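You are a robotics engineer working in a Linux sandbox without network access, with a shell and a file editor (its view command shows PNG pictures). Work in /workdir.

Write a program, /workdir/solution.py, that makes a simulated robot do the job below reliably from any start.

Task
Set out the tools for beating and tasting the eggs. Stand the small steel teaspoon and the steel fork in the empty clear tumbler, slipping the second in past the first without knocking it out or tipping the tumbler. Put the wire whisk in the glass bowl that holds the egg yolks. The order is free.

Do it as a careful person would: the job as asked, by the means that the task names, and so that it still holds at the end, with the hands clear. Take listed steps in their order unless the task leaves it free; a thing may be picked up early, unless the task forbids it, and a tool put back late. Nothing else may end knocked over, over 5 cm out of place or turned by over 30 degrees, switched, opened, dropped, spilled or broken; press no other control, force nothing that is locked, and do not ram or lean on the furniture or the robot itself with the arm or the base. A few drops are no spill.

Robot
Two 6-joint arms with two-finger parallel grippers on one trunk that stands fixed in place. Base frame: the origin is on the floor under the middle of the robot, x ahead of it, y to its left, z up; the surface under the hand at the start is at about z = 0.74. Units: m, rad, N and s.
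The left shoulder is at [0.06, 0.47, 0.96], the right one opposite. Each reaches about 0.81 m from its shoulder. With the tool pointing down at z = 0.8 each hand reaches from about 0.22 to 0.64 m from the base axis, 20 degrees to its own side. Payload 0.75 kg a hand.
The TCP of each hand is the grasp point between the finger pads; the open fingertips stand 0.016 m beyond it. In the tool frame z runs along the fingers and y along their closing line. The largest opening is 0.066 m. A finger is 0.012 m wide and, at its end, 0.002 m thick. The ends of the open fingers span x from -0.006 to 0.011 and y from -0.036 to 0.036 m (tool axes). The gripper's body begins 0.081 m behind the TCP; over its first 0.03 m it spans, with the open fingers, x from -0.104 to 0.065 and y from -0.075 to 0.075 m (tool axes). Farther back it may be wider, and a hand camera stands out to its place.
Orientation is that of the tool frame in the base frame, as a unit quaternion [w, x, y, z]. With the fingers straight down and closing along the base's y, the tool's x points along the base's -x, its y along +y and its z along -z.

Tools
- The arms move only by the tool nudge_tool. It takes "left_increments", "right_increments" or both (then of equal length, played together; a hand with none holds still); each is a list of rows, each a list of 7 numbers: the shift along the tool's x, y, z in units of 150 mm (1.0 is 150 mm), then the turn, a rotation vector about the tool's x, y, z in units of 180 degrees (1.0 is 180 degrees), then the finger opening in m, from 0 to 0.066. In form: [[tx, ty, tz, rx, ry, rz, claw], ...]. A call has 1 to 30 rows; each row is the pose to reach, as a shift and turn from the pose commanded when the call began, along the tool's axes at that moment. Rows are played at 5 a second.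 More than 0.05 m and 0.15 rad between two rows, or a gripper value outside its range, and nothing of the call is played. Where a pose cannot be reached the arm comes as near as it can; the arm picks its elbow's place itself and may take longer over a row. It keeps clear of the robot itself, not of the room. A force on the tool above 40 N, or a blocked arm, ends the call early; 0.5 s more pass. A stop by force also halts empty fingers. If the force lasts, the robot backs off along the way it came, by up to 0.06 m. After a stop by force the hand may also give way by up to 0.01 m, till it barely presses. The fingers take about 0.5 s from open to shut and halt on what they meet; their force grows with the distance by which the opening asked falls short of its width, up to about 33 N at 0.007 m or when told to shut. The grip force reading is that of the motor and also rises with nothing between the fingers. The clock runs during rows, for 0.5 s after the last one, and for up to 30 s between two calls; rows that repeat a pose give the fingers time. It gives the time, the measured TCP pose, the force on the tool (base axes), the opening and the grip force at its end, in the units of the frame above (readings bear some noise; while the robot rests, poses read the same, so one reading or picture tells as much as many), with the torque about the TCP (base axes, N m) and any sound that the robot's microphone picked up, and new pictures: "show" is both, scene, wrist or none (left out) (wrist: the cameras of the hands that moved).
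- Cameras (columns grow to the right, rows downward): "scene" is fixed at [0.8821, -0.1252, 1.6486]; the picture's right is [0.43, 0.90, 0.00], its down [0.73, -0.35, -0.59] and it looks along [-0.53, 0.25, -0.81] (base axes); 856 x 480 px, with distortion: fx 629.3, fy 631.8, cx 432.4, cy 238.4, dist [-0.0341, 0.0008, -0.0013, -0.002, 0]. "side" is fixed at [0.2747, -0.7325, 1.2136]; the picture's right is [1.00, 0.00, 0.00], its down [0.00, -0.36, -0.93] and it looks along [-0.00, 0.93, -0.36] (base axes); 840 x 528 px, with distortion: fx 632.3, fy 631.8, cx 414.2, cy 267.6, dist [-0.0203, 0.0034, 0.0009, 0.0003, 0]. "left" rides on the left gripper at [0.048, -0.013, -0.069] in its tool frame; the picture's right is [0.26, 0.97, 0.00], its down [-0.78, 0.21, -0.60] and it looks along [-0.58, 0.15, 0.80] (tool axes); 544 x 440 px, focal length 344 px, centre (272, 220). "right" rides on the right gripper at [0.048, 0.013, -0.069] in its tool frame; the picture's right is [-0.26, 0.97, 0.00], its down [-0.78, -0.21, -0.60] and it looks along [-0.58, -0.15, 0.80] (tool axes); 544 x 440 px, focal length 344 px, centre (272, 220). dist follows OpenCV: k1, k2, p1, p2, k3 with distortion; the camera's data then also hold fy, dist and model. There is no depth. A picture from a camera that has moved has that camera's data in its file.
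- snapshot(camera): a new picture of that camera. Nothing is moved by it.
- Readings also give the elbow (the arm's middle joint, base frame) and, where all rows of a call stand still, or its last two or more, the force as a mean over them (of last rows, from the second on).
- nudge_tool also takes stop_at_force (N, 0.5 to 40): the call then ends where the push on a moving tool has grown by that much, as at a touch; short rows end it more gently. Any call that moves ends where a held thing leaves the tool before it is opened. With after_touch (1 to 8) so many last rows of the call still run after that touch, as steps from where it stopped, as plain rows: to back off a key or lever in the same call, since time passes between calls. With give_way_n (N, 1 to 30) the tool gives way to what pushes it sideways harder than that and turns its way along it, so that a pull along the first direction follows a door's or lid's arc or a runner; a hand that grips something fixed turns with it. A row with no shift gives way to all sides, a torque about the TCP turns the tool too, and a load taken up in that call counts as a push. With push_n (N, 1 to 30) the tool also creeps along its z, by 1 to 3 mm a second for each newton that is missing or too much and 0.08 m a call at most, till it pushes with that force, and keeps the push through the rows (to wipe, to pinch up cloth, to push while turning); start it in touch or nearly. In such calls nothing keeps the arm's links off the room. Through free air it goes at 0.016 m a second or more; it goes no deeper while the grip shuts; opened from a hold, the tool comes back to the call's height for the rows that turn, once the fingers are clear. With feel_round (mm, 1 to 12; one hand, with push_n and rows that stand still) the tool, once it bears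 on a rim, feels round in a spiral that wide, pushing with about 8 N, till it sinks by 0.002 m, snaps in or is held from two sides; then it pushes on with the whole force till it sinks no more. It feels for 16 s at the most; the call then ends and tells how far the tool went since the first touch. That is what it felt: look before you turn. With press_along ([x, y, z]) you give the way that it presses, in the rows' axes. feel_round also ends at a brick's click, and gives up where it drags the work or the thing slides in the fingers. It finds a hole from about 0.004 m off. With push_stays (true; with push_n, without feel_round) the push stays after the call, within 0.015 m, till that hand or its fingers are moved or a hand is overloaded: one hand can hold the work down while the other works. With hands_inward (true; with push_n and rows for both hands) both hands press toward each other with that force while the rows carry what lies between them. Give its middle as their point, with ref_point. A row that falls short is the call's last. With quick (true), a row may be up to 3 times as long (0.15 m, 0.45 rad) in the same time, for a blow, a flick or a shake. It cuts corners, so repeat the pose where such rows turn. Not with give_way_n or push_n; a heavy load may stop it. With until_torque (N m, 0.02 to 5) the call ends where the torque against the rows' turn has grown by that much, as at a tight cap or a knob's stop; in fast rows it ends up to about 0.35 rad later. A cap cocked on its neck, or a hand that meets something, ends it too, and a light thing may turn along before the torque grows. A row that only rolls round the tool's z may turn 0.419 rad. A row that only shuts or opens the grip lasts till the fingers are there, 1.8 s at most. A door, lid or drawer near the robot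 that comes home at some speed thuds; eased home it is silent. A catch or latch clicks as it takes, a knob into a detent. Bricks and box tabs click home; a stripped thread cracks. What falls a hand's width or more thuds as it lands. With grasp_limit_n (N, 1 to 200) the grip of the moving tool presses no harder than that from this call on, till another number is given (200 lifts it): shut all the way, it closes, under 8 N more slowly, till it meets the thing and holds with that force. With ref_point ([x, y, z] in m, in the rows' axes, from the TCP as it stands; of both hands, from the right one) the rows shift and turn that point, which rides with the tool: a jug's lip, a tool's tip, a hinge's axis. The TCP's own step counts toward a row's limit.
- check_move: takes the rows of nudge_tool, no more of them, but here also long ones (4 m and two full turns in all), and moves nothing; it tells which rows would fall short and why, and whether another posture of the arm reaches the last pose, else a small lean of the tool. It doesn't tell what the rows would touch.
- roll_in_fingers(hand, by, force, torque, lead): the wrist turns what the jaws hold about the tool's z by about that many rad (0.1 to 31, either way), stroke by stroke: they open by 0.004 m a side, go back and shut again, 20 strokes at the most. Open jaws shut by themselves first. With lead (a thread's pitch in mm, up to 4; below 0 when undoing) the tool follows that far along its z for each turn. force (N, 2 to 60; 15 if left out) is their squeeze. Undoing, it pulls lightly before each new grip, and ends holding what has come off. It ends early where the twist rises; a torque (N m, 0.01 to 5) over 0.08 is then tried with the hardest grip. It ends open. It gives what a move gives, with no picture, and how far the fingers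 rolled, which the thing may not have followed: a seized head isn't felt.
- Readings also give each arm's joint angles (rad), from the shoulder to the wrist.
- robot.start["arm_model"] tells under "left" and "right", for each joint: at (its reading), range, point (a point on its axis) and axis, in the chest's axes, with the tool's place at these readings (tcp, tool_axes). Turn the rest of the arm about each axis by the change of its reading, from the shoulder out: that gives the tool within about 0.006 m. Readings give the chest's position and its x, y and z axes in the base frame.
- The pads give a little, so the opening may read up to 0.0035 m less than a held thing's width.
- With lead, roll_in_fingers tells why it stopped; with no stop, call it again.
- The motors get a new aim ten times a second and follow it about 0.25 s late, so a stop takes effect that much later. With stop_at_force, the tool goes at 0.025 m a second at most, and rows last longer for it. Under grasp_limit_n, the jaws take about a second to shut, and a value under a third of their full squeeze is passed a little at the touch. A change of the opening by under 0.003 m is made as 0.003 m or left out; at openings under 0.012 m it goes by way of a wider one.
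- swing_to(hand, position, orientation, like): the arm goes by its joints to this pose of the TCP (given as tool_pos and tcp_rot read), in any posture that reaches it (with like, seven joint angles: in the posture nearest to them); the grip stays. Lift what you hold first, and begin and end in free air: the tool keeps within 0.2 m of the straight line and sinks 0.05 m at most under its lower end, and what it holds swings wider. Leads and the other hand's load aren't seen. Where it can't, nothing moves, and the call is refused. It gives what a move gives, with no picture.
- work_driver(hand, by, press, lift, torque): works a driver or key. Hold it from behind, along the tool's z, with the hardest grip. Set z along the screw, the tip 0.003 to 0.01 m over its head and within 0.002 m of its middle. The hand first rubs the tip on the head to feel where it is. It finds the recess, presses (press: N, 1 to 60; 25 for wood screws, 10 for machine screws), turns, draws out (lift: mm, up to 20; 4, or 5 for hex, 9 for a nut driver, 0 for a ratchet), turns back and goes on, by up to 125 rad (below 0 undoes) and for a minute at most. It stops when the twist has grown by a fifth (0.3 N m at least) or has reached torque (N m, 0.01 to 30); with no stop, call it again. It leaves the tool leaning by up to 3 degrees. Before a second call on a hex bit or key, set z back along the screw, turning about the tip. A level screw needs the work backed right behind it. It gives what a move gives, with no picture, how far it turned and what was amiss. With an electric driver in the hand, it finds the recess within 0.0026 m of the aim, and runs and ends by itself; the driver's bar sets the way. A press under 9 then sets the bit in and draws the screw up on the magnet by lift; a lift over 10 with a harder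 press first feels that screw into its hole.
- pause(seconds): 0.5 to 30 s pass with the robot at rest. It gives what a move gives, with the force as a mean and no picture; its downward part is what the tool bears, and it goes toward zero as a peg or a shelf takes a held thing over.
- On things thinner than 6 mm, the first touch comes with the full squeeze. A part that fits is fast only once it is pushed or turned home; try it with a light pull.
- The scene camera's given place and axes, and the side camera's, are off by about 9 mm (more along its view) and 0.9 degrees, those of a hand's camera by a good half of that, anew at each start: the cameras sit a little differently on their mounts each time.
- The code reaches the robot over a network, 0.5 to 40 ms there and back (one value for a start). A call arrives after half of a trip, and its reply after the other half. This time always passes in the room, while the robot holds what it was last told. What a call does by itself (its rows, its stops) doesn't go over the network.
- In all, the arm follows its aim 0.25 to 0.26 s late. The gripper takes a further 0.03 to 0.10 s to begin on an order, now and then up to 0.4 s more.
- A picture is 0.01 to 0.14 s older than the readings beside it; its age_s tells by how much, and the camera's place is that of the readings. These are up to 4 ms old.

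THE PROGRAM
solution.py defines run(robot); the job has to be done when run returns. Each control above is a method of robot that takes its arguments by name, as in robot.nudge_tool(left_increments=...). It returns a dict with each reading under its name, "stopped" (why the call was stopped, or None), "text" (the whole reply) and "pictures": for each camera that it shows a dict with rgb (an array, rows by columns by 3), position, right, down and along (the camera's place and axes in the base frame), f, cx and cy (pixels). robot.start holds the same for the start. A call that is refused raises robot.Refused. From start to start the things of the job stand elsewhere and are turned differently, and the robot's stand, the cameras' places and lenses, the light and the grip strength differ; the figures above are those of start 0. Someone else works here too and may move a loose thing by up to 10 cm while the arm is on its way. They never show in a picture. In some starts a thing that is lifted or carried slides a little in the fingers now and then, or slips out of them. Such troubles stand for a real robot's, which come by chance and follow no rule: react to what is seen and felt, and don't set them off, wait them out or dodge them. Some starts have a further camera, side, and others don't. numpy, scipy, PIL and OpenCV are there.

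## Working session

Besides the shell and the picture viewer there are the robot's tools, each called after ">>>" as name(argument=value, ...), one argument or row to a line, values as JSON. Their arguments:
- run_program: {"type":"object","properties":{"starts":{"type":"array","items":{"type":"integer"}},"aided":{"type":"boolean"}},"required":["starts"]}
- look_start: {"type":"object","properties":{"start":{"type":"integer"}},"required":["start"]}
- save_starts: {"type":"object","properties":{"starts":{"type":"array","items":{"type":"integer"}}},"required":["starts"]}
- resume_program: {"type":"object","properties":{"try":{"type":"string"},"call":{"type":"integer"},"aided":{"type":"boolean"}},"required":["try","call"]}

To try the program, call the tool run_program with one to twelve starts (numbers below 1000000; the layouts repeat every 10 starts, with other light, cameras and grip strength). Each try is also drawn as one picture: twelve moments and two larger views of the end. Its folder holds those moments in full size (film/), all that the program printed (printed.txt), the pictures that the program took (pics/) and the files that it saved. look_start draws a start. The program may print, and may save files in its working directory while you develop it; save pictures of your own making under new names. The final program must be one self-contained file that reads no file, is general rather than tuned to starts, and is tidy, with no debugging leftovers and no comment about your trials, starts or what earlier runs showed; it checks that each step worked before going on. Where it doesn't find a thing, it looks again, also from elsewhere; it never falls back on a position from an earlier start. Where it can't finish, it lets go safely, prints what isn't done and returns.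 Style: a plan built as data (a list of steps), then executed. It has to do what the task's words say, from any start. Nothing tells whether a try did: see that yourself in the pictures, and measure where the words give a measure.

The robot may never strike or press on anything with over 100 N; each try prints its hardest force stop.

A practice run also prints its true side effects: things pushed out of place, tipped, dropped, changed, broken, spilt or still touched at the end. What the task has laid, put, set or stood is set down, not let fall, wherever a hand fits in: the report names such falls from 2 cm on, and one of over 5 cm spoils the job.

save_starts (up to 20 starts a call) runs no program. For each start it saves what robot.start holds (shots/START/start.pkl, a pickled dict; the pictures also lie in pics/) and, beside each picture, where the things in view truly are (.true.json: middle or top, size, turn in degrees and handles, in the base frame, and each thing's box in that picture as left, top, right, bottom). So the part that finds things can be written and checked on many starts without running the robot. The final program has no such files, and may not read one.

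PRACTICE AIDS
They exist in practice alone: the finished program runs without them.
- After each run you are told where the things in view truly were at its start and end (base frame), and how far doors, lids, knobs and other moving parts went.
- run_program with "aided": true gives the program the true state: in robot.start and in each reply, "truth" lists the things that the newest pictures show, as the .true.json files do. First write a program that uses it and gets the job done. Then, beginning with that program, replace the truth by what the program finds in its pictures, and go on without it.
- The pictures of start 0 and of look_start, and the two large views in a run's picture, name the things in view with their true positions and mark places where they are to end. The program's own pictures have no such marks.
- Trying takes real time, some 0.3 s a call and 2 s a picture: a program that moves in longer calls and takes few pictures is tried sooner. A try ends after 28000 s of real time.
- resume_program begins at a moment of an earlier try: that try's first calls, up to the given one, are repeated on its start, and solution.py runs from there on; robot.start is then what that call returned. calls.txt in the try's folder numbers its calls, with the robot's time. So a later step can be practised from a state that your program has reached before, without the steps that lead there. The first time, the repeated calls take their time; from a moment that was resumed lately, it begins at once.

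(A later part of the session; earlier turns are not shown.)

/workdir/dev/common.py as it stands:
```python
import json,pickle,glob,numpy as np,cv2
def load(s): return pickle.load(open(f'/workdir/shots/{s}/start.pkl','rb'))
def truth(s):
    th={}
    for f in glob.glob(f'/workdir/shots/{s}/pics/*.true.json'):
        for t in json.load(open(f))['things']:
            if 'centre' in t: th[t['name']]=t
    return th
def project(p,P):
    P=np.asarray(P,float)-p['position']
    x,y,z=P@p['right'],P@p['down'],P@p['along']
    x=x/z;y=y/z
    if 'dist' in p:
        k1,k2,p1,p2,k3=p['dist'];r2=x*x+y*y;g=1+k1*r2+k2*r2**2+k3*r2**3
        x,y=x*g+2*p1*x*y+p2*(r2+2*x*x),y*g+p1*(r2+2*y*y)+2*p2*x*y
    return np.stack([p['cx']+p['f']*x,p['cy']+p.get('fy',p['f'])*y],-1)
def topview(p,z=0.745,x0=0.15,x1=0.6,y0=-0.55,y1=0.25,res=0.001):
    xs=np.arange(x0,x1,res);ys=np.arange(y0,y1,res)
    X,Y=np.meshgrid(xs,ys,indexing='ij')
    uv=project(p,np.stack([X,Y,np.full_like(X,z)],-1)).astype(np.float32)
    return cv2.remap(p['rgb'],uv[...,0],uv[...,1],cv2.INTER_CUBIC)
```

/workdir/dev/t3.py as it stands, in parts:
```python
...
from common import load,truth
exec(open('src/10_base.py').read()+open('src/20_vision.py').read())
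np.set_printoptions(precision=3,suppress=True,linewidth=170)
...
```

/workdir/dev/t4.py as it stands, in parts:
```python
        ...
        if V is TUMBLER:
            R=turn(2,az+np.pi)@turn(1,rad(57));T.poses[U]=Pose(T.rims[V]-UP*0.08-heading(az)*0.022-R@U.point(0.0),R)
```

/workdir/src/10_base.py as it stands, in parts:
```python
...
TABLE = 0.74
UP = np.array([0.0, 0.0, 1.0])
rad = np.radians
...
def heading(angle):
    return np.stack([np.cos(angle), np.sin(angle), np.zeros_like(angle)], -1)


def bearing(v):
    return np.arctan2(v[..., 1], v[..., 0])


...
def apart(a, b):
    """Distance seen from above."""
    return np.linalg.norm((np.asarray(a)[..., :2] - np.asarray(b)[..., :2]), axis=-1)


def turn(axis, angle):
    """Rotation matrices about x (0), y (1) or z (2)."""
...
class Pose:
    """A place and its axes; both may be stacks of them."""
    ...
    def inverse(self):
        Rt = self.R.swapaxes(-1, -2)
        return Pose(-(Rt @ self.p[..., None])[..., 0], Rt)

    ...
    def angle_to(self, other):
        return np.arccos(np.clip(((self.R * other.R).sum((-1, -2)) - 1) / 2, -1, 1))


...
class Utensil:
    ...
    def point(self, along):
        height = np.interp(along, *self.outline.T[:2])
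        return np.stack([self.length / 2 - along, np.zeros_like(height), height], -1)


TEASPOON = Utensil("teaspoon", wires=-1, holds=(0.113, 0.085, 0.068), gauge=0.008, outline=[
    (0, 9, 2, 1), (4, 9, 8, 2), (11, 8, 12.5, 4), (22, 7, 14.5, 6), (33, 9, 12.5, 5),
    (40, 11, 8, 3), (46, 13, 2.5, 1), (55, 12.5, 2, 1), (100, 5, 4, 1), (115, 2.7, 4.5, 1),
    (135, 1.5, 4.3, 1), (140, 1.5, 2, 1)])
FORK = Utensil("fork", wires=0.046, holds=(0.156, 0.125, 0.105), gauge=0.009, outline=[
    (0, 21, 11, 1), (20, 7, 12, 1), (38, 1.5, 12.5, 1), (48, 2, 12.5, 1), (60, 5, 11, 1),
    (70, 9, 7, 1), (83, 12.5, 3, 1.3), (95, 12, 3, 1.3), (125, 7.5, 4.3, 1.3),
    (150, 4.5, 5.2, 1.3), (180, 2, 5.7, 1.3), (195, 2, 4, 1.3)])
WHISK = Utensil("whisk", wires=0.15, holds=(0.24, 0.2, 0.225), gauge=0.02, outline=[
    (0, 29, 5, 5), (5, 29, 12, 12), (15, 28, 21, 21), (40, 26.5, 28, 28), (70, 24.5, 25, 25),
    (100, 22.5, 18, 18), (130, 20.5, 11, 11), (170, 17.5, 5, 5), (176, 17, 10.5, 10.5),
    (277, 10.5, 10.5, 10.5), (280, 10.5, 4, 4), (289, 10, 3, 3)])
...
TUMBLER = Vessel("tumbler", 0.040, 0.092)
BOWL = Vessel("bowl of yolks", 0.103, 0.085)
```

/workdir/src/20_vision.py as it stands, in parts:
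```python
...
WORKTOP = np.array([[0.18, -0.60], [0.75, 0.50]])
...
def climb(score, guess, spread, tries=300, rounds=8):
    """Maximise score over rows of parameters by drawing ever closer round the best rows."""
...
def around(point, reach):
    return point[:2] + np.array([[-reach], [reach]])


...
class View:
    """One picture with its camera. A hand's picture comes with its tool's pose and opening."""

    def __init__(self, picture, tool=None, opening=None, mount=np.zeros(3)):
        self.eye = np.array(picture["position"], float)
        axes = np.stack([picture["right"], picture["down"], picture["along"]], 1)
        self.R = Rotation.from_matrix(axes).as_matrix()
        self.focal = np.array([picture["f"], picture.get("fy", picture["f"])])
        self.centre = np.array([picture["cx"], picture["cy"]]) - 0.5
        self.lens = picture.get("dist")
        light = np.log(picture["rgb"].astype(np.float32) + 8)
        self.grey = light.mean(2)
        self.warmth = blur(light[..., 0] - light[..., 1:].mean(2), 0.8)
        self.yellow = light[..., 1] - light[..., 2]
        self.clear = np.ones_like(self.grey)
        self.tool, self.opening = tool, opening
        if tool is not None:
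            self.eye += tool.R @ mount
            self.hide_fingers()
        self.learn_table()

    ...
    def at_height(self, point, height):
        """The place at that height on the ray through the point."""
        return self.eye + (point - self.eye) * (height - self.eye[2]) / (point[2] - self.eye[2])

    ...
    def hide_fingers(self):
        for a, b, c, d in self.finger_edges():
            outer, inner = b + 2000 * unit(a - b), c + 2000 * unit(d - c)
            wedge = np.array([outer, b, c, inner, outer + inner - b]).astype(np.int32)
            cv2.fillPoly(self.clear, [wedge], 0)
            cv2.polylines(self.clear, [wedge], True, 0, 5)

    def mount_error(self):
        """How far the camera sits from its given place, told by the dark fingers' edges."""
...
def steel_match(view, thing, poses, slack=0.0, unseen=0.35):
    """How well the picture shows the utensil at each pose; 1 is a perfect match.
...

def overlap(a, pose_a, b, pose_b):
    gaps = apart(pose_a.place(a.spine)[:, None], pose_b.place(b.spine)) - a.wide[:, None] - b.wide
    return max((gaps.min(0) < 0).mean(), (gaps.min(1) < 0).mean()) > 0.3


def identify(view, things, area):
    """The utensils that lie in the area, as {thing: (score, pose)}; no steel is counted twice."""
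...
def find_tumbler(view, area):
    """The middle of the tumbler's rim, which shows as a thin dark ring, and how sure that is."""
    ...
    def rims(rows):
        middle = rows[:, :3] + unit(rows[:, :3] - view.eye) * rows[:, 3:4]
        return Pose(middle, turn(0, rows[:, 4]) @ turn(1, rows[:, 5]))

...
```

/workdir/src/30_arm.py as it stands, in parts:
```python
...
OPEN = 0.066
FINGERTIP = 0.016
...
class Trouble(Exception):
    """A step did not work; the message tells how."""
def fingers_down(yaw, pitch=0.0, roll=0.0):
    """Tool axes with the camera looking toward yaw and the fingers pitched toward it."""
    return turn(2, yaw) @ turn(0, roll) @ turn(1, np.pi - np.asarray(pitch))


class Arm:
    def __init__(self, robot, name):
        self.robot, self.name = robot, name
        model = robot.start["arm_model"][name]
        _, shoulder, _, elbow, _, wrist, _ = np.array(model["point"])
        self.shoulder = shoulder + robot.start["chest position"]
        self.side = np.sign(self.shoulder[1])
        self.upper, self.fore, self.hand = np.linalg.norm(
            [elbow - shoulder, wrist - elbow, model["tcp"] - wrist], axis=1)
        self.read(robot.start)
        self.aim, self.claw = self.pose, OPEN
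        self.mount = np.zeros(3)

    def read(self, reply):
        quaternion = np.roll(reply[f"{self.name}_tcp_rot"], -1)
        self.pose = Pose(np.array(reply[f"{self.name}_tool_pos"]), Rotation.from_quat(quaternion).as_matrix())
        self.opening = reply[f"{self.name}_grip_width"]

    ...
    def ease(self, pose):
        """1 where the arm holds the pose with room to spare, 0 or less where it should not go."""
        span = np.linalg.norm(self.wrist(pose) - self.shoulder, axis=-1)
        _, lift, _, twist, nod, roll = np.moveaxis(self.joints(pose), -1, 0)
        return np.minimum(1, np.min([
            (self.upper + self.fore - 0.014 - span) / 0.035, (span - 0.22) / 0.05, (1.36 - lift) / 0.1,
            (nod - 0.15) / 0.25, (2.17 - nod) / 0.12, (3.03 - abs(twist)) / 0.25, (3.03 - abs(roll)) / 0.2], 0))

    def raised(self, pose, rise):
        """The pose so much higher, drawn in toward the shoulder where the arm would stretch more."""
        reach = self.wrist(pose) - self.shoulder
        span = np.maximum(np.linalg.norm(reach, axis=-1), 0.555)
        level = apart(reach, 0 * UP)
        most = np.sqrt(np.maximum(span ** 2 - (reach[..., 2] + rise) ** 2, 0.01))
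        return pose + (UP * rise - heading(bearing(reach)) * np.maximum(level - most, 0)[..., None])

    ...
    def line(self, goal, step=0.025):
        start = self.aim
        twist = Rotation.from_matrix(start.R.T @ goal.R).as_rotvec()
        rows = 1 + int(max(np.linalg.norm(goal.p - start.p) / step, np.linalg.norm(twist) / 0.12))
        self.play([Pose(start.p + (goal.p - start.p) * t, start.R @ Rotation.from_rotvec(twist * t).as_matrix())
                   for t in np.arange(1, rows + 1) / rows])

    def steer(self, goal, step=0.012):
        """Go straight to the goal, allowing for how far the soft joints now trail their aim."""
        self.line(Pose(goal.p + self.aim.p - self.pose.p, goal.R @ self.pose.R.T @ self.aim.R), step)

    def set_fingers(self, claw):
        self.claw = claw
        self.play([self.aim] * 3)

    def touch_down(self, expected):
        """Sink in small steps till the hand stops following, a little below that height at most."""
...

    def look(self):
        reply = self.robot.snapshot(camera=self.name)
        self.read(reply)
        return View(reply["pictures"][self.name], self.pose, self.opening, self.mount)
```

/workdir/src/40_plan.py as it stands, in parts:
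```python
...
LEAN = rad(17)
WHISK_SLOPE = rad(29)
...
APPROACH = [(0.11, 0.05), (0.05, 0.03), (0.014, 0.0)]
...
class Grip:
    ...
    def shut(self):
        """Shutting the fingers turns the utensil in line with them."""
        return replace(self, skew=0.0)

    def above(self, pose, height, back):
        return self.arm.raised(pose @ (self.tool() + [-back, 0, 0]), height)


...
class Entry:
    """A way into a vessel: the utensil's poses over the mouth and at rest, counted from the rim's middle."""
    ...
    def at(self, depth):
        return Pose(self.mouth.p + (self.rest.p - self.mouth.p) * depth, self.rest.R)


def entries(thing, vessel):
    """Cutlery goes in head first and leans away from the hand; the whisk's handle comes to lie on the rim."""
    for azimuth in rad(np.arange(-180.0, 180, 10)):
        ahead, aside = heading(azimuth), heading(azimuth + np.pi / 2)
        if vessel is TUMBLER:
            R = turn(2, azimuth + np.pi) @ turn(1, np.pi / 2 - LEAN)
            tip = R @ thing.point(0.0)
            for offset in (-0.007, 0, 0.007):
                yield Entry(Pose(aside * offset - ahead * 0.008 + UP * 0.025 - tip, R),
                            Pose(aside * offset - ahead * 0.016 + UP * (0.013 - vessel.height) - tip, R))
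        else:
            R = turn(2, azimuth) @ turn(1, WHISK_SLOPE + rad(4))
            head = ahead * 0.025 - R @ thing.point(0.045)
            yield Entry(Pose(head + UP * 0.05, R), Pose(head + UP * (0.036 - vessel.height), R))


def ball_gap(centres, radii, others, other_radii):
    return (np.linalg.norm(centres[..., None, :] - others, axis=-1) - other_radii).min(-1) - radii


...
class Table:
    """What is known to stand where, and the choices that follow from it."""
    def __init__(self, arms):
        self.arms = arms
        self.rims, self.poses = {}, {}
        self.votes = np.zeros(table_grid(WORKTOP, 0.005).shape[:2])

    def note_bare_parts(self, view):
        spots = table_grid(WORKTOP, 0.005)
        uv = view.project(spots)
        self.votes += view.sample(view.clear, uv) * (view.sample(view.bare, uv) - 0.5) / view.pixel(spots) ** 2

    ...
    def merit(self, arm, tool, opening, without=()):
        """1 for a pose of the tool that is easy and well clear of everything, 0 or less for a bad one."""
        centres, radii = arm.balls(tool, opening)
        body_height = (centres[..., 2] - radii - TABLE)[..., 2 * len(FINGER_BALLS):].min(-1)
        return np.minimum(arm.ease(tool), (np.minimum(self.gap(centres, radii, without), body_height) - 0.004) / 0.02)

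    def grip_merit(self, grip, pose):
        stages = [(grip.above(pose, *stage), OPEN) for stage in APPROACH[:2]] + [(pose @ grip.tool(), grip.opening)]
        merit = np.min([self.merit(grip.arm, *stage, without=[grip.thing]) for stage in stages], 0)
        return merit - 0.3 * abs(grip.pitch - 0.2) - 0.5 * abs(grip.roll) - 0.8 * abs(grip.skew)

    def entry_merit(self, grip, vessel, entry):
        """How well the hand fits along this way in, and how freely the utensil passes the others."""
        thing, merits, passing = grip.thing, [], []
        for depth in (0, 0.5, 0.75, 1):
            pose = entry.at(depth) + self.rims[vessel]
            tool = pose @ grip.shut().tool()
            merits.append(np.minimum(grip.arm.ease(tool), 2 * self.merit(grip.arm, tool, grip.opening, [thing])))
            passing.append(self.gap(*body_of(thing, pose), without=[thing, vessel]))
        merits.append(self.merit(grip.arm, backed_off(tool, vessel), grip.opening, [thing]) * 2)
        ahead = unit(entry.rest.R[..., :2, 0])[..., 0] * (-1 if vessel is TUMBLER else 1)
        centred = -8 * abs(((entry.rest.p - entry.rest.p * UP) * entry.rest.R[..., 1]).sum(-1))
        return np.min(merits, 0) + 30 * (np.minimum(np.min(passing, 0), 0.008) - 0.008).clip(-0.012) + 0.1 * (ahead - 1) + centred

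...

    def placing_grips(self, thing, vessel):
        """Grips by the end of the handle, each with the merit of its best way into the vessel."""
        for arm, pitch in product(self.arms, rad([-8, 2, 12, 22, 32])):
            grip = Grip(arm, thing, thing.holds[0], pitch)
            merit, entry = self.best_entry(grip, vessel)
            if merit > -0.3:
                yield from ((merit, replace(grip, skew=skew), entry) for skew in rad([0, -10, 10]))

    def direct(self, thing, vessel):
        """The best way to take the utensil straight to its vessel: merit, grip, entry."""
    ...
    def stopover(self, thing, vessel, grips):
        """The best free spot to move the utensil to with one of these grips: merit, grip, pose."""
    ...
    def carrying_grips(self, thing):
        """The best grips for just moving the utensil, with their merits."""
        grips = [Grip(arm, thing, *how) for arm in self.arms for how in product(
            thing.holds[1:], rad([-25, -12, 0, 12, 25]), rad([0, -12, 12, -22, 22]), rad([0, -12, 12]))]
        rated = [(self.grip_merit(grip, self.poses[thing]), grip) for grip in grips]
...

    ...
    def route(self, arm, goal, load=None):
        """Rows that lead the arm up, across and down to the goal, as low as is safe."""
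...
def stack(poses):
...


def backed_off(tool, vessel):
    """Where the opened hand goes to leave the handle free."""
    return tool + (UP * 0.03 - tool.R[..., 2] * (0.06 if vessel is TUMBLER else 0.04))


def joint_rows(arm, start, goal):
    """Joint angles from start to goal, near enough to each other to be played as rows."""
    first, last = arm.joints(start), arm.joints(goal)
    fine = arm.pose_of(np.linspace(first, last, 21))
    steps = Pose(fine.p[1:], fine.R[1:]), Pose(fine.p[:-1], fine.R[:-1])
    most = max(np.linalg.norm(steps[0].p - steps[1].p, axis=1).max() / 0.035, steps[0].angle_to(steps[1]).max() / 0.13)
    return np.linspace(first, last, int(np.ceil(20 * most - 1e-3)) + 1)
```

View /workdir/pics/m1.png

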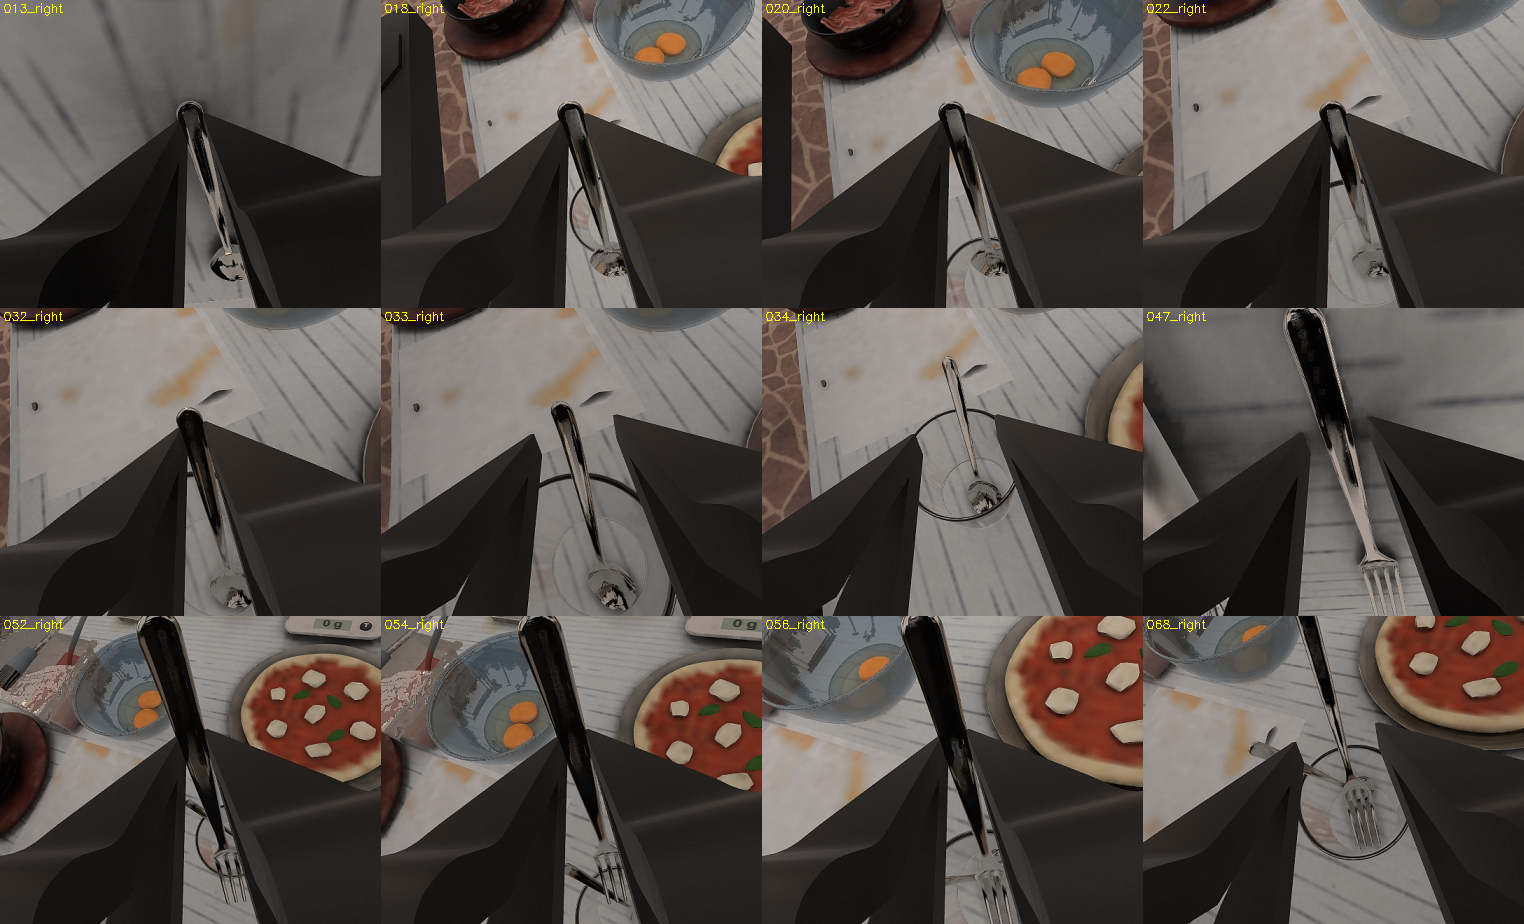

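```bash
cd /workdir; python3 - <<'E'
import re
p='src/40_plan.py';s=open(p).read()
a=s.index('def entries(');b=s.index('def ball_gap')
s=s[:a]+'''def entries(thing, vessel, foot):
    """All ways in. The whisk's handle comes to lie on the rim. Cutlery goes in head first, leaning
    away from the hand, and keeps to the side where the foot of an earlier piece is."""
    for azimuth in rad(np.arange(-180.0, 180, 10)):
        ahead, aside = heading(azimuth), heading(azimuth + np.pi / 2)
        if vessel is TUMBLER:
            R = turn(2, azimuth + np.pi) @ turn(1, np.pi / 2 - LEAN)
            shift = aside * 0.006 * (aside @ foot) - R @ thing.point(0.0)
            yield Entry(Pose(shift - ahead * 0.010 + UP * 0.025, R),
                        Pose(shift - ahead * 0.016 + UP * (0.013 - vessel.height), R))
        else:
            R = turn(2, azimuth) @ turn(1, WHISK_SLOPE + rad(4))
            shift = ahead * 0.025 - R @ thing.point(0.045)
            yield Entry(Pose(shift + UP * 0.05, R), Pose(shift + UP * (0.036 - vessel.height), R))


'''+s[b:]
a=s.index('    def entry_merit(');b=s.index('    def placing_grips')
s=s[:a]+'''    def foot_in(self, vessel):
        """The level direction to the foot of what already stands in the vessel; zero if it is empty."""
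        feet = [heading(bearing(self.poses[thing].R[:, 0])) for thing, place in self.placed.items() if place is vessel]
        return feet[0] if feet else np.zeros(3)

    def entry_merit(self, grip, vessel, entry):
        """How well the hand fits along this way in. A second piece best goes in crosswise to the first."""
        arm, merits = grip.arm, []
        tools = [(entry.at(depth) + self.rims[vessel]) @ grip.shut().tool() for depth in (0, 0.5, 1)]
        for tool in tools + [backed_off(arm, tools[-1], vessel)]:
            merits.append(np.minimum(arm.ease(tool), 2 * self.merit(arm, tool, grip.opening, [grip.thing])))
        ahead = heading(bearing(entry.rest.R[..., 0])) * (-1 if vessel is TUMBLER else 1)
        return np.min(merits, 0) - 0.5 * (ahead @ self.foot_in(vessel)) ** 2 + 0.1 * (ahead[..., 0] - 1)

    def best_entry(self, grip, vessel):
        ways = list(entries(grip.thing, vessel, self.foot_in(vessel)))
        stacked = Entry(stack([way.mouth for way in ways]), stack([way.rest for way in ways]))
        merits = self.entry_merit(grip, vessel, stacked)
        return merits.max(), ways[merits.argmax()]

'''+s[b:]
s=s.replace("self.rims, self.poses = {}, {}","self.rims, self.poses, self.placed = {}, {}, {}")
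a=s.index('def backed_off');b=s.index('def joint_rows')
s=s[:a]+'''def backed_off(arm, tool, vessel):
    """Where the opened hand leaves the handle free and has the whole vessel in its picture."""
    back, rise = (0.06, 0.03) if vessel is TUMBLER else (0.04, 0.1)
    return arm.raised(tool + tool.R[..., 2] * -back, rise)


'''+s[b:]
open(p,'w').write(s)
p='dev/t4.py';s=open(p).read()
s=s.replace("R=turn(2,az+np.pi)@turn(1,rad(57));","T.placed[U]=V;R=turn(2,az+np.pi)@turn(1,rad(57));")
open(p,'w').write(s)
E
python3 dev/t4.py
```

```text
0 teasp direct 1.00  right s=0.113 a=12 r=0 k=0 az 20 off 0.000 em 0.99 0.1s
0 fork  direct 1.00  right s=0.156 a=12 r=0 k=0 az 90 off -0.006 em 0.84 0.1s
0 whisk direct -2.23 -> relay 1.00 right s=0.2 a=12 r=0 k=0 to [ 0.33 -0.15] -60 direct 1.00  left s=0.24 a=12 r=0 k=0 az 0 off 0.000 em 1.00 3.4s
1 teasp direct 1.00  right s=0.113 a=12 r=0 k=0 az 0 off 0.000 em 1.00 0.1s
1 fork  direct 1.00  right s=0.156 a=12 r=0 k=0 az 80 off -0.006 em 0.90 0.1s
1 whisk direct -3.78 -> relay 1.00 right s=0.2 a=12 r=0 k=0 to [ 0.305 -0.175] -75 direct 1.00  left s=0.24 a=12 r=0 k=0 az 0 off 0.000 em 1.00 3.2s
2 teasp direct 0.12 -> relay 1.00 right s=0.068 a=0 r=-12 k=0 to [ 0.43 -0.15] 105 direct 1.00  right s=0.113 a=12 r=0 k=0 az 10 off 0.000 em 1.00 4.5s
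2 fork  direct 0.96  right s=0.156 a=12 r=0 k=0 az 90 off -0.006 em 0.88 0.1s
2 whisk direct -2.43 -> relay 0.89 right s=0.2 a=12 r=0 k=0 to [ 0.355 -0.225] -75 direct 0.89  left s=0.24 a=32 r=0 k=0 az 0 off 0.000 em 1.00 2.6s
3 teasp direct 0.71  left s=0.113 a=12 r=0 k=0 az 60 off 0.000 em 0.95 0.1s
3 fork  direct 1.00  left s=0.156 a=12 r=0 k=0 az -30 off 0.006 em 0.99 0.2s
3 whisk direct -6.68 -> relay 1.00 right s=0.2 a=-12 r=0 k=0 to [ 0.355 -0.15 ] -75 direct 1.00  left s=0.24 a=12 r=0 k=0 az 0 off 0.000 em 1.00 3.3s
4 teasp direct -0.65 -> relay 1.00 left s=0.068 a=0 r=12 k=0 to [0.305 0.   ] -60 direct 1.00  left s=0.113 a=12 r=0 k=0 az 0 off 0.000 em 1.00 4.2s
4 fork  direct 0.95  right s=0.156 a=2 r=0 k=0 az 80 off -0.006 em 0.90 0.1s
4 whisk direct -3.27 -> relay 1.00 right s=0.2 a=12 r=-12 k=0 to [ 0.305 -0.175] -75 direct 1.00  left s=0.24 a=12 r=0 k=0 az 0 off 0.000 em 1.00 2.8s
5 teasp direct 1.00  right s=0.113 a=12 r=0 k=0 az 30 off 0.000 em 0.99 0.2s
5 fork  direct 0.95  right s=0.156 a=2 r=0 k=0 az 110 off -0.006 em 0.85 0.1s
5 whisk direct -2.86 -> relay 0.94 right s=0.2 a=12 r=0 k=0 to [ 0.355 -0.175] -60 direct 0.94  left s=0.24 a=22 r=0 k=0 az 0 off 0.000 em 1.00 2.4s
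6 teasp direct 0.66  right s=0.113 a=-8 r=0 k=10 az 30 off 0.000 em 0.35 0.1s
6 fork  direct 1.00  right s=0.156 a=12 r=0 k=0 az 100 off -0.006 em 0.82 0.1s
6 whisk direct -2.86 -> relay 0.94 right s=0.2 a=12 r=0 k=0 to [ 0.405 -0.125] -30 direct 0.94  left s=0.24 a=22 r=0 k=0 az 0 off 0.000 em 1.00 2.0s
7 teasp direct 0.94  left s=0.113 a=22 r=0 k=0 az 0 off 0.000 em 1.00 0.1s
7 fork  direct 1.00  right s=0.156 a=12 r=0 k=0 az 90 off -0.006 em 0.90 0.1s
7 whisk direct -2.86 -> relay 0.87 right s=0.2 a=12 r=0 k=0 to [ 0.38  -0.225] -60 direct 0.87  left s=0.24 a=32 r=0 k=0 az 0 off 0.000 em 1.00 3.2s
8 teasp direct -0.05 -> relay 0.99 right s=0.068 a=12 r=-12 k=0 to [ 0.355 -0.225] 120 direct 1.00  right s=0.113 a=12 r=0 k=0 az 10 off 0.000 em 1.00 4.9s
8 fork  direct 1.00  right s=0.156 a=12 r=0 k=0 az 90 off -0.006 em 0.88 0.2s
8 whisk direct -14.08 -> relay 0.94 right s=0.2 a=12 r=0 k=0 to [ 0.405 -0.175] -60 direct 0.94  left s=0.24 a=22 r=0 k=0 az 0 off 0.000 em 1.00 2.6s
9 teasp direct 0.40 -> relay 1.00 right s=0.068 a=12 r=0 k=0 to [ 0.355 -0.05 ] 120 direct 1.00  right s=0.113 a=12 r=0 k=0 az 10 off 0.000 em 1.00 4.7s
9 fork  direct 0.76  right s=0.156 a=-8 r=0 k=0 az 90 off -0.006 em 0.88 0.1s
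9 whisk direct -2.44 -> relay 0.98 right s=0.2 a=12 r=0 k=0 to [ 0.38 -0.15] -60 direct 0.98  left s=0.24 a=12 r=0 k=0 az 0 off 0.000 em 1.00 2.8s
```

```bash
cd /workdir; cat > dev/t5.py <<'E'
import sys,time,pickle,types;sys.path.insert(0,'dev')
from common import load,truth
exec(''.join(open('src/'+f).read() for f in('10_base.py','20_vision.py','30_arm.py','40_plan.py')))
np.set_printoptions(precision=3,suppress=True,linewidth=170)
for s in range(20):
    st=load(s);th=truth(s);rim=np.r_[th['tumbler']['centre'][:2],0.832];line=f'{s} {rim[:2]} '
    for c in('scene','side'):
        if c in st['pictures']:
            v=View(st['pictures'][c]);r,sh=find_tumbler(v,around(rim,0.06));line+=f'{c} {(v.at_height(r,0.832)-rim)[:2]} {sh:.2f}  '
    print(line)
E
python3 dev/t5.py
```

```text
0 [0.401 0.081] scene [-0.019  0.024] 1.00  side [-0.007 -0.008] 0.79  
1 [0.389 0.024] scene [-0.011 -0.002] 1.00  side [-0.006  0.001] 0.62  
2 [0.342 0.064] scene [ 0.027 -0.016] 0.94  side [ 0.037 -0.049] 0.35  
3 [0.287 0.132] scene [0.022 0.01 ] 0.58  side [ 0.016 -0.012] 0.50  
4 [0.41  0.031] scene [-0.02   0.022] 0.90  side [ 0.008 -0.044] 0.69  
5 [0.319 0.069] scene [ 0.003 -0.019] 0.94  side [ 0.04  -0.035] 0.56  
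6 [0.366 0.078] scene [ 0.02 -0.01] 1.00  side [0.01  0.006] 0.46  
7 [0.297 0.044] scene [ 0.023 -0.   ] 0.75  side [ 0.06  -0.017] 0.25  
8 [0.417 0.053] scene [ 0.001 -0.013] 0.98  side [0.004 0.002] 0.52  
9 [0.42 0.05] scene [ 0.031 -0.014] 1.00  side [ 0.008 -0.004] 0.69  
10 [0.401 0.081] scene [ 0.001 -0.023] 0.85  side [ 0.018 -0.012] 0.73  
11 [0.389 0.024] scene [-0.006 -0.006] 1.00  side [-0.004 -0.014] 0.52  
12 [0.342 0.064] scene [-0.009 -0.002] 1.00  side [-0.012  0.015] 0.69  
13 [0.287 0.132] scene [-0.01  -0.008] 0.83  side [0.01  0.003] 0.31  
14 [0.41  0.031] scene [-0.02   0.013] 1.00  side [-0.002 -0.004] 0.85  
15 [0.319 0.069] scene [0.026 0.001] 0.69  side [ 0.019 -0.01 ] 0.67  
16 [0.366 0.078] scene [ 0.003 -0.006] 1.00  side [ 0.009 -0.004] 0.77  
17 [0.297 0.044] scene [ 0.02  -0.005] 0.46  side [-0.005 -0.008] 0.88  
18 [0.417 0.053] scene [-0.003  0.019] 1.00  side [-0.006  0.024] 0.71  
19 [0.42 0.05] scene [ 0.013 -0.   ] 0.79  side [0.002 0.   ] 0.69  
```

```bash
cd /workdir; python3 - <<'E'
p='src/20_vision.py';s=open(p).read()
s=s.replace('''def overlap(a, pose_a''','''def refit(view, thing, pose):
    """Adjust a lying utensil's pose to a near picture; height and slope take up the arm's errors."""
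    def poses(rows):
        return Pose(pose.p + rows[..., :3], turn(2, rows[..., 3]) @ pose.R @ turn(1, rows[..., 4]))

    def score(rows):
        tried = poses(rows)
        return steel_match(view, thing, tried, unseen=0.6) - (7 * rows[:, 2]) ** 2 - 2 * tried.R[:, 2, 0] ** 2

    row, best = climb(score, np.zeros(5), [0.006, 0.006, 0.006, 0.04, 0.04], 400, 10)
    return best, poses(row)


def overlap(a, pose_a''')
open(p,'w').write(s)
p='src/30_arm.py';s=open(p).read()
s=s.replace("        self.mount = np.zeros(3)\n","        self.mount = None\n")
a=s.index('    def look(self)')
s=s[:a]+'''    def look(self):
        reply = self.robot.snapshot(camera=self.name)
        self.read(reply)
        view = View(reply["pictures"][self.name], self.pose, self.opening, self.mount)
        if self.mount is None:
            shift, contrast = view.mount_error()
            if contrast > 0.8:
                self.mount = shift
                return View(reply["pictures"][self.name], self.pose, self.opening, shift)
        return view
'''
open(p,'w').write(s)
p='src/20_vision.py';s=open(p).read()
s=s.replace("opening=None, mount=np.zeros(3)):","opening=None, mount=None):")
s=s.replace("""            self.eye += tool.R @ mount
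            self.hide_fingers()""","""            self.eye += 0 if mount is None else tool.R @ mount
            self.hide_fingers()""")
s+='''

def find_vessel(view, vessel, area):
    return (find_tumbler if vessel is TUMBLER else find_bowl)(view, area)
'''
open(p,'w').write(s)
E
cat > src/50_job.py <<'E'

# ---------------------------------------------------------------- doing it

PARKING = np.array([0.30, 0.52, 1.08])
# Places on the table to look at, in turn: which arm, x, y.
LOOKOUTS = [("right", 0.36, -0.02), ("right", 0.36, -0.26), ("left", 0.36, 0.06), ("right", 0.44, -0.14),
            ("left", 0.44, 0.22), ("right", 0.38, -0.42), ("left", 0.36, -0.08)]
SURE = {TEASPOON: 0.88, FORK: 0.88, WHISK: 0.8, TUMBLER: 0.8, BOWL: 0.65}
ATTEMPTS = 6


class Job:
    def __init__(self, robot):
        self.robot = robot
        self.arms = {name: Arm(robot, name) for name in ("left", "right")}
        self.table = Table(list(self.arms.values()))
        self.load = None

    def loose(self):
        return [thing for thing in (TEASPOON, FORK, WHISK) if thing not in self.table.placed]

    def fixed_view(self, camera="scene"):
        return View(self.robot.snapshot(camera=camera)["pictures"][camera])

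    def travel(self, arm, goal):
        arm.play(self.table.route(arm, goal, self.load))

    def park(self, arm):
        place = PARKING * [1, arm.side, 1]
        if apart(arm.aim.p, place) > 0.05:
            self.travel(arm, Pose(place, fingers_down(0.0)))

    def take_turn(self, arm, goal):
        """Move the other arm out of the way, then this one to the goal."""
        for other in self.arms.values():
            if other is not arm:
                self.park(other)
        self.travel(arm, goal)

    def views(self):
        yield self.fixed_view()
        for name, x, y in LOOKOUTS:
            arm = self.arms[name]
            vantage = self.table.vantage(arm, np.array([x, y, TABLE]), -arm.side * np.pi / 2)
            if vantage:
                self.take_turn(arm, vantage)
                yield arm.look()

    def survey(self):
        """Look from one place after another till the vessels and the loose utensils are found."""
        best = dict.fromkeys([TUMBLER, BOWL] + self.loose(), 0.6)
        for view in self.views():
            self.table.note_bare_parts(view)
            doubt = 0.2 if view.tool is None else 0.0
            for vessel in (TUMBLER, BOWL):
                if best[vessel] < SURE[vessel]:
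                    rim, score = find_vessel(view, vessel, WORKTOP)
                    score -= doubt if vessel is TUMBLER and score > 0.8 else 0
                    if score > best[vessel]:
                        best[vessel], self.table.rims[vessel] = score, view.at_height(rim, TABLE + vessel.height)
            if view.tool is not None:
                for thing, (score, pose) in identify(view, self.loose(), WORKTOP).items():
                    if score > best[thing]:
                        best[thing], self.table.poses[thing] = score, pose + UP * (TABLE - pose.p[2])
            if all(score >= SURE[thing] for thing, score in best.items()):
                break
        return [thing for thing, score in best.items() if score > 0.6]

    def pick(self, grip):
        """Take the utensil, looking again at each height; gives the grip as it turned out."""
        arm, thing, table = grip.arm, grip.thing, self.table
        arm.claw = OPEN
        self.take_turn(arm, grip.above(table.poses[thing], *APPROACH[0]))
        found = identify(arm.look(), self.loose(), around(table.poses[thing].p, 0.17))
        if thing not in found:
            raise Trouble(f"the {thing.name} is no longer there")
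        pose = found[thing][1]
        table.poses[thing] = pose + UP * (TABLE - pose.p[2])
        if table.grip_merit(grip, table.poses[thing]) < 0.1:
            raise Trouble(f"the {thing.name} does not lie as expected")
        if apart(arm.aim.p, grip.above(pose, *APPROACH[0]).p) > 0.03:
            self.travel(arm, grip.above(table.poses[thing], *APPROACH[0]))
        for stage in APPROACH[1:]:
            arm.steer(grip.above(pose, *stage))
            pose = self.follow(arm, thing, pose)
            arm.claw = grip.opening
        for _ in range(3):
            goal = grip.above(pose, *APPROACH[-1])
            if apart(arm.pose.p, goal.p) < 0.003:
                break
            arm.steer(goal + UP * (arm.pose.p[2] - goal.p[2]))
        arm.touch_down((pose @ grip.tool()).p[2])
        pose = self.follow(arm, thing, pose)
        hold = pose.inverse() @ arm.pose
        tip = hold.p + hold.R[:, 2] * FINGERTIP
        if abs(tip[1]) > 0.009:
            raise Trouble(f"the {thing.name} is not between the fingers")
        self.load = replace(grip.shut(), along=thing.length / 2 - tip[0], pitch=np.arctan2(hold.R[0, 2], -hold.R[2, 2]))
        arm.set_fingers(0.0)
        self.check_load()
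        arm.line(arm.raised(arm.aim, 0.07), 0.015)
        self.check_load()

    def follow(self, arm, thing, pose):
        score, pose = refit(arm.look(), thing, pose)
        if score < 0.6:
            raise Trouble(f"the {thing.name} is no longer there")
        return pose

    def check_load(self):
        arm, thing = self.load.arm, self.load.thing
        if not 0.4 * thing.gauge < arm.opening < thing.gauge + 0.008:
            self.load = None
            raise Trouble(f"the {thing.name} is not in the {arm.name} hand")

    def let_go(self):
        self.load.arm.set_fingers(self.load.opening)
        self.load = None

    def set_down(self, pose):
        grip, arm = self.load, self.load.arm
        tool = pose @ grip.tool()
        self.travel(arm, arm.raised(tool, 0.06))
        self.check_load()
        arm.steer(tool + UP * 0.018)
        arm.touch_down(tool.p[2])
        self.check_load()
        self.let_go()
        self.table.poses[grip.thing] = pose
        arm.line(arm.raised(arm.aim, 0.08), 0.015)

    def sight(self, grip, vessel, entry):
        """See the vessel with the empty hand from where it will work, so that the arm's errors cancel."""
        arm, rim = grip.arm, self.table.rims[vessel]
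        goal = backed_off(arm, (entry.rest + rim) @ grip.shut().tool(), vessel)
        arm.claw = OPEN
        self.take_turn(arm, arm.raised(goal, 0.04))
        arm.steer(goal)
        seen, score = find_vessel(arm.look(), vessel, around(rim, 0.06))
        if score < 0.55:
            raise Trouble(f"the {vessel.name} is no longer there")
        return seen

    def deliver(self, vessel, entry, rim):
        grip, arm = self.load, self.load.arm
        self.travel(arm, arm.raised((entry.mouth + rim) @ grip.tool(), 0.04))
        for depth in (0, 0.35, 0.7, 1):
            self.check_load()
            tool = (entry.at(depth) + rim) @ grip.tool()
            arm.steer(tool, 0.008)
            arm.look()
            self.fixed_view()
        self.check_load()
        self.let_go()
        arm.steer(backed_off(arm, tool, vessel))
        arm.set_fingers(OPEN)
        arm.look()
        self.table.placed[grip.thing] = vessel
        pose = entry.rest + rim
        if vessel is TUMBLER:
            R = pose.R @ turn(1, LEAN - rad(33))
            pose = Pose(pose.place(grip.thing.point(np.zeros(1)))[0] - R @ grip.thing.point(0.0), R)
        self.table.poses[grip.thing] = pose

    def put(self, thing, vessel):
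        table = self.table
        merit, grip, entry = table.direct(thing, vessel)
        if merit < 0.45:
            better, carrying, spot = table.stopover(thing, vessel, table.carrying_grips(thing))
            if better > merit:
                self.pick(carrying)
                self.set_down(spot)
                merit, grip, entry = table.direct(thing, vessel)
        if merit < 0.1:
            raise Trouble(f"no hand gets at the {thing.name}")
        rim = self.sight(grip, vessel, entry)
        self.pick(grip)
        self.deliver(vessel, entry, rim)

    def recover(self):
        """Lay down what is still held, and lift both hands."""
        if self.load:
            self.set_down(self.table.poses[self.load.thing])
        for arm in self.arms.values():
            if arm.pose.p[2] < TABLE + 0.1:
                arm.claw = max(arm.claw, 0.03)
                arm.line(arm.raised(arm.aim, 0.1), 0.015)
            arm.claw = OPEN


PLAN = [(TEASPOON, TUMBLER), (FORK, TUMBLER), (WHISK, BOWL)]


def run(robot):
    job = Job(robot)
    for thing, vessel in PLAN:
        for attempt in range(ATTEMPTS):
            try:
                job.recover()
                if attempt or not job.table.rims:
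                    found = job.survey()
                    if thing not in found or vessel not in found:
                        raise Trouble("not found")
                job.put(thing, vessel)
                break
            except Trouble as trouble:
                print(f"{thing.name}: {trouble}")
    for arm in job.arms.values():
        job.park(arm)
E
cat > src/90_debug.py <<'E'

# ======== DEV ONLY ========
import pickle, time, traceback
np.set_printoptions(precision=3, suppress=True, linewidth=200)
DBG = dict(n=0, t=0.0, truth={}, shots=[], stack=[], job=None, calls=[])


def _f(x):
    if isinstance(x, Pose):
        if x.p.ndim > 1: return "poses"
        return f"<{x.p} yaw{np.degrees(bearing(x.R[:, 0])):.0f} sl{np.degrees(np.arcsin(x.R[2, 0])):.0f}>"
    if isinstance(x, (Utensil, Vessel, Arm)): return x.name
    if isinstance(x, Grip): return f"G({x.arm.name} {x.thing.name} s={x.along:.3f} a={np.degrees(x.pitch):.0f} r={np.degrees(x.roll):.0f} k={np.degrees(x.skew):.0f})"
    if isinstance(x, Entry): return f"E(az{np.degrees(bearing(x.rest.R[:, 0])):.0f})"
    if isinstance(x, View): return "V"
    if isinstance(x, dict): return "{" + ", ".join(f"{_f(k)}:{_f(v)}" for k, v in x.items()) + "}"
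    if isinstance(x, (list, tuple)): return "(" + ", ".join(_f(v) for v in x[:4]) + ")"
    if isinstance(x, (float, np.floating)): return f"{x:.3f}"
    if isinstance(x, np.ndarray): return str(x.ravel()[:6])
    return str(x)[:60]


def _say(s):
    print(f"[{DBG['n']} {DBG['t']:.0f}s] " + " " * len(DBG['stack']) + s)


def _trace(owner, name, enter=False):
    fn = owner[name] if isinstance(owner, dict) else getattr(owner, name, None)
    if fn is None: return
    def wrapper(*a, **k):
        args = ", ".join(_f(v) for v in a if not isinstance(v, (Job, Table, View)))
        if enter:
            _say(f"{name}({args})"); DBG['stack'].append(name)
        t0 = time.process_time()
        try:
            r = fn(*a, **k)
        finally:
            if enter: DBG['stack'].pop()
        if not enter: _say(f"{name}({args[:70]}) -> {_f(r)} [{time.process_time() - t0:.1f}s]")
        elif r is not None: _say(f"{name} -> {_f(r)}")
        return r
    if isinstance(owner, dict): owner[name] = wrapper
    else: setattr(owner, name, wrapper)


class _Robot:
    def __init__(s, robot):
        s._r = robot; s.start = robot.start; s.Refused = robot.Refused; s._note(robot.start, None)
    def _note(s, r, what):
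        DBG['t'] = r.get('time', DBG['t'])
        t = r.get('truth')
        if isinstance(t, dict): t = t.get('things', t)
        for x in t or []:
            if 'centre' in x and x['name'] in ('teaspoon', 'fork', 'whisk', 'tumbler', 'glass bowl'):
                old = DBG['truth'].get(x['name'])
                if old is None or np.linalg.norm(np.subtract(old['centre'], x['centre'])) > 0.0025 or abs(old.get('tilt', 0) - x.get('tilt', 0)) > 2:
                    _say(f"   TRUE {x['name']} {x['centre']} yaw {x.get('yaw')} tilt {x.get('tilt')}")
                    DBG['truth'][x['name']] = x
        DBG['calls'].append(dict(n=DBG['n'], stack=list(DBG['stack']), **{k: v for k, v in r.items() if k not in ('pictures', 'truth', 'text', 'arm_model')}))
        if 'sound' in r.get('text', '') or 'heard' in r.get('text', ''):
            _say("   SOUND " + " | ".join(l for l in r['text'].splitlines() if 'sound' in l or 'heard' in l)[:200])
        job = DBG['job']
        for cam, pic in (r.get('pictures') or {}).items():
            arm = job.arms.get(cam) if job else None
            load = job.load if job else None
            DBG['shots'].append(dict(n=DBG['n'], cam=cam, pic={k: v for k, v in pic.items() if k != 'rgb'}, stack=list(DBG['stack']),
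                p=r.get(f'{cam}_tool_pos'), q=r.get(f'{cam}_tcp_rot'), w=r.get(f'{cam}_grip_width'), mount=arm.mount if arm else None,
                load=load and (load.arm.name, load.thing.name, load.along, load.pitch), truth=dict(DBG['truth']),
                rims=job and {k.name: v for k, v in job.table.rims.items()}, poses=job and {k.name: (v.p, v.R) for k, v in job.table.poses.items()}))
    def __getattr__(s, name):
        fn = getattr(s._r, name)
        def call(**k):
            r = fn(**k); DBG['n'] += 1; s._note(r, name)
            if r.get('stopped'): _say(f"   STOPPED {r['stopped']}")
            return r
        return call


def _arm_trace(name):
    fn = getattr(Arm, name)
    def wrapper(self, *a, **k):
        r = fn(self, *a, **k)
        extra = f" err {(self.pose.p - a[0].p) * 1000} {np.degrees(self.pose.angle_to(a[0])):.1f}deg" if name == 'steer' else f" {_f(a)}"
        _say(f"{self.name}.{name} p={self.pose.p} lag={((self.pose.p - self.aim.p) * 1000).round()} w={self.opening} F={DBG['calls'][-1].get(self.name + '_ft_force')}{extra}")
        return r
    setattr(Arm, name, wrapper)


for _n in ('steer', 'touch_down', 'set_fingers'): _arm_trace(_n)
for _n in ('identify', 'refit', 'find_vessel', 'shows_yolks', 'in_hand', 'resting'):
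    if _n in globals(): _trace(globals(), _n)
_trace(View, 'mount_error')
for _n in ('direct', 'stopover'): _trace(Table, _n)
for _n in ('survey', 'pick', 'set_down', 'sight', 'deliver', 'put', 'travel', 'confirm', 'look_into'): _trace(Job, _n, True)
_init = Job.__init__
def _job_init(self, robot):
    _init(self, robot); DBG['job'] = self
Job.__init__ = _job_init
_run = run
def run(robot):
    try:
        _run(_Robot(robot))
    except Exception:
        traceback.print_exc(); print(traceback.format_exc()[-1500:])
    finally:
        pickle.dump(dict(shots=DBG['shots'], calls=DBG['calls']), open('data.pkl', 'wb'))
        print("\n" * 3 + f"END calls={DBG['n']} t={DBG['t']:.0f} cpu={time.process_time():.0f}")
E
cat > build.sh <<'E'
#!/bin/sh
cd /workdir
cat src/10_base.py src/20_vision.py src/30_arm.py src/40_plan.py src/50_job.py > solution.py
[ "$1" = final ] || cat src/90_debug.py >> solution.py
python3 -m py_compile solution.py && wc -l solution.py
E
chmod +x build.sh; ./build.sh
cat > dev/fake.py <<'E'
# dry run: kinematic fake robot, canned pictures; catches python errors in planning code
import sys,types;sys.path.insert(0,'dev')
from common import load,truth
exec(''.join(open('src/'+f).read() for f in('10_base.py','20_vision.py','30_arm.py','40_plan.py','50_job.py')))
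np.set_printoptions(precision=3,suppress=True,linewidth=170)
for s in range(10):
    st=load(s);th=truth(s);rb=types.SimpleNamespace(start=st);J=Job(rb);T=J.table
    T.rims={TUMBLER:np.r_[th['tumbler']['centre'][:2],0.832],BOWL:np.r_[th['glass bowl']['centre'][:2],0.825]}
    def play(self,poses):
        last=self.aim
        for p in poses:
            assert np.linalg.norm(p.p-last.p)<0.05 and p.angle_to(last)<0.15,(p.p,last.p,p.angle_to(last));last=p
        self.aim=self.pose=last;print('   ',self.name,len(poses),'rows to',last.p,'zmax',max([p.p[2] for p in poses]+[0]).__round__(3),'ease',min([self.ease(p) for p in poses]+[1]).__round__(2)) if s<2 else 0
    Arm.play=play
    for name,x,y in LOOKOUTS:
        arm=J.arms[name];v=T.vantage(arm,np.array([x,y,TABLE]),-arm.side*np.pi/2)
        if s<2 or v is None: print(s,name,x,y,v and (v.p,np.degrees(bearing(-v.R[:,0])).round(),v.R[:,2]))
        if v: J.take_turn(arm,v)
E
python3 dev/fake.py
```

```text
1109 solution.py
0 right 0.36 -0.02 (array([ 0.36 , -0.203,  1.003]), np.float64(90.0), array([ 0.,  0., -1.]))
    left 13 rows to [0.3  0.52 1.08] zmax 1.103 ease 1.0
    right 13 rows to [ 0.36  -0.203  1.003] zmax 1.07 ease 1.0
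0 right 0.36 -0.26 (array([ 0.36 , -0.443,  1.003]), np.float64(90.0), array([ 0.,  0., -1.]))
    right 8 rows to [ 0.36  -0.443  1.003] zmax 1.007 ease 1.0
0 left 0.36 0.06 (array([0.36 , 0.243, 1.003]), np.float64(-90.0), array([ 0., -0., -1.]))
    right 13 rows to [ 0.3  -0.52  1.08] zmax 1.08 ease 1.0
    left 13 rows to [0.36  0.243 1.003] zmax 1.076 ease 1.0
0 right 0.44 -0.14 (array([ 0.44 , -0.323,  1.003]), np.float64(90.0), array([ 0.,  0., -1.]))
    left 13 rows to [0.3  0.52 1.08] zmax 1.08 ease 1.0
    right 13 rows to [ 0.44  -0.323  1.003] zmax 1.077 ease 1.0
0 left 0.44 0.22 (array([0.44 , 0.403, 1.003]), np.float64(-90.0), array([ 0., -0., -1.]))
    right 13 rows to [ 0.3  -0.52  1.08] zmax 1.08 ease 1.0
    left 13 rows to [0.44  0.403 1.003] zmax 1.076 ease 1.0
0 right 0.38 -0.42 (array([ 0.38 , -0.603,  1.003]), np.float64(90.0), array([ 0.,  0., -1.]))
    left 13 rows to [0.3  0.52 1.08] zmax 1.08 ease 1.0
    right 13 rows to [ 0.38  -0.603  1.003] zmax 1.075 ease 1.0
0 left 0.36 -0.08 (array([0.36 , 0.103, 1.003]), np.float64(-90.0), array([ 0., -0., -1.]))
    right 13 rows to [ 0.3  -0.52  1.08] zmax 1.08 ease 1.0
    left 17 rows to [0.36  0.103 1.003] zmax 1.081 ease 1.0
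1 right 0.36 -0.02 (array([ 0.36 , -0.203,  1.003]), np.float64(90.0), array([ 0.,  0., -1.]))
    left 18 rows to [0.3  0.52 1.08] zmax 1.083 ease 1.0
    right 13 rows to [ 0.36  -0.203  1.003] zmax 1.082 ease 1.0
1 right 0.36 -0.26 (array([ 0.36 , -0.443,  1.003]), np.float64(90.0), array([ 0.,  0., -1.]))
    right 8 rows to [ 0.36  -0.443  1.003] zmax 1.007 ease 1.0
1 left 0.36 0.06 (array([0.36 , 0.243, 1.003]), np.float64(-90.0), array([ 0., -0., -1.]))
    right 13 rows to [ 0.3  -0.52  1.08] zmax 1.08 ease 1.0
    left 13 rows to [0.36  0.243 1.003] zmax 1.076 ease 1.0
1 right 0.44 -0.14 (array([ 0.44 , -0.323,  1.003]), np.float64(90.0), array([ 0.,  0., -1.]))
    left 13 rows to [0.3  0.52 1.08] zmax 1.08 ease 1.0
    right 13 rows to [ 0.44  -0.323  1.003] zmax 1.077 ease 1.0
1 left 0.44 0.22 (array([0.44 , 0.403, 1.003]), np.float64(-90.0), array([ 0., -0., -1.]))
    right 13 rows to [ 0.3  -0.52  1.08] zmax 1.08 ease 1.0
    left 13 rows to [0.44  0.403 1.003] zmax 1.077 ease 1.0
1 right 0.38 -0.42 (array([ 0.38 , -0.603,  1.003]), np.float64(90.0), array([ 0.,  0., -1.]))
    left 13 rows to [0.3  0.52 1.08] zmax 1.08 ease 1.0
    right 13 rows to [ 0.38  -0.603  1.003] zmax 1.075 ease 1.0
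1 left 0.36 -0.08 (array([0.36 , 0.103, 1.003]), np.float64(-90.0), array([ 0., -0., -1.]))
    right 13 rows to [ 0.3  -0.52  1.08] zmax 1.08 ease 1.0
    left 17 rows to [0.36  0.103 1.003] zmax 1.081 ease 1.0
```

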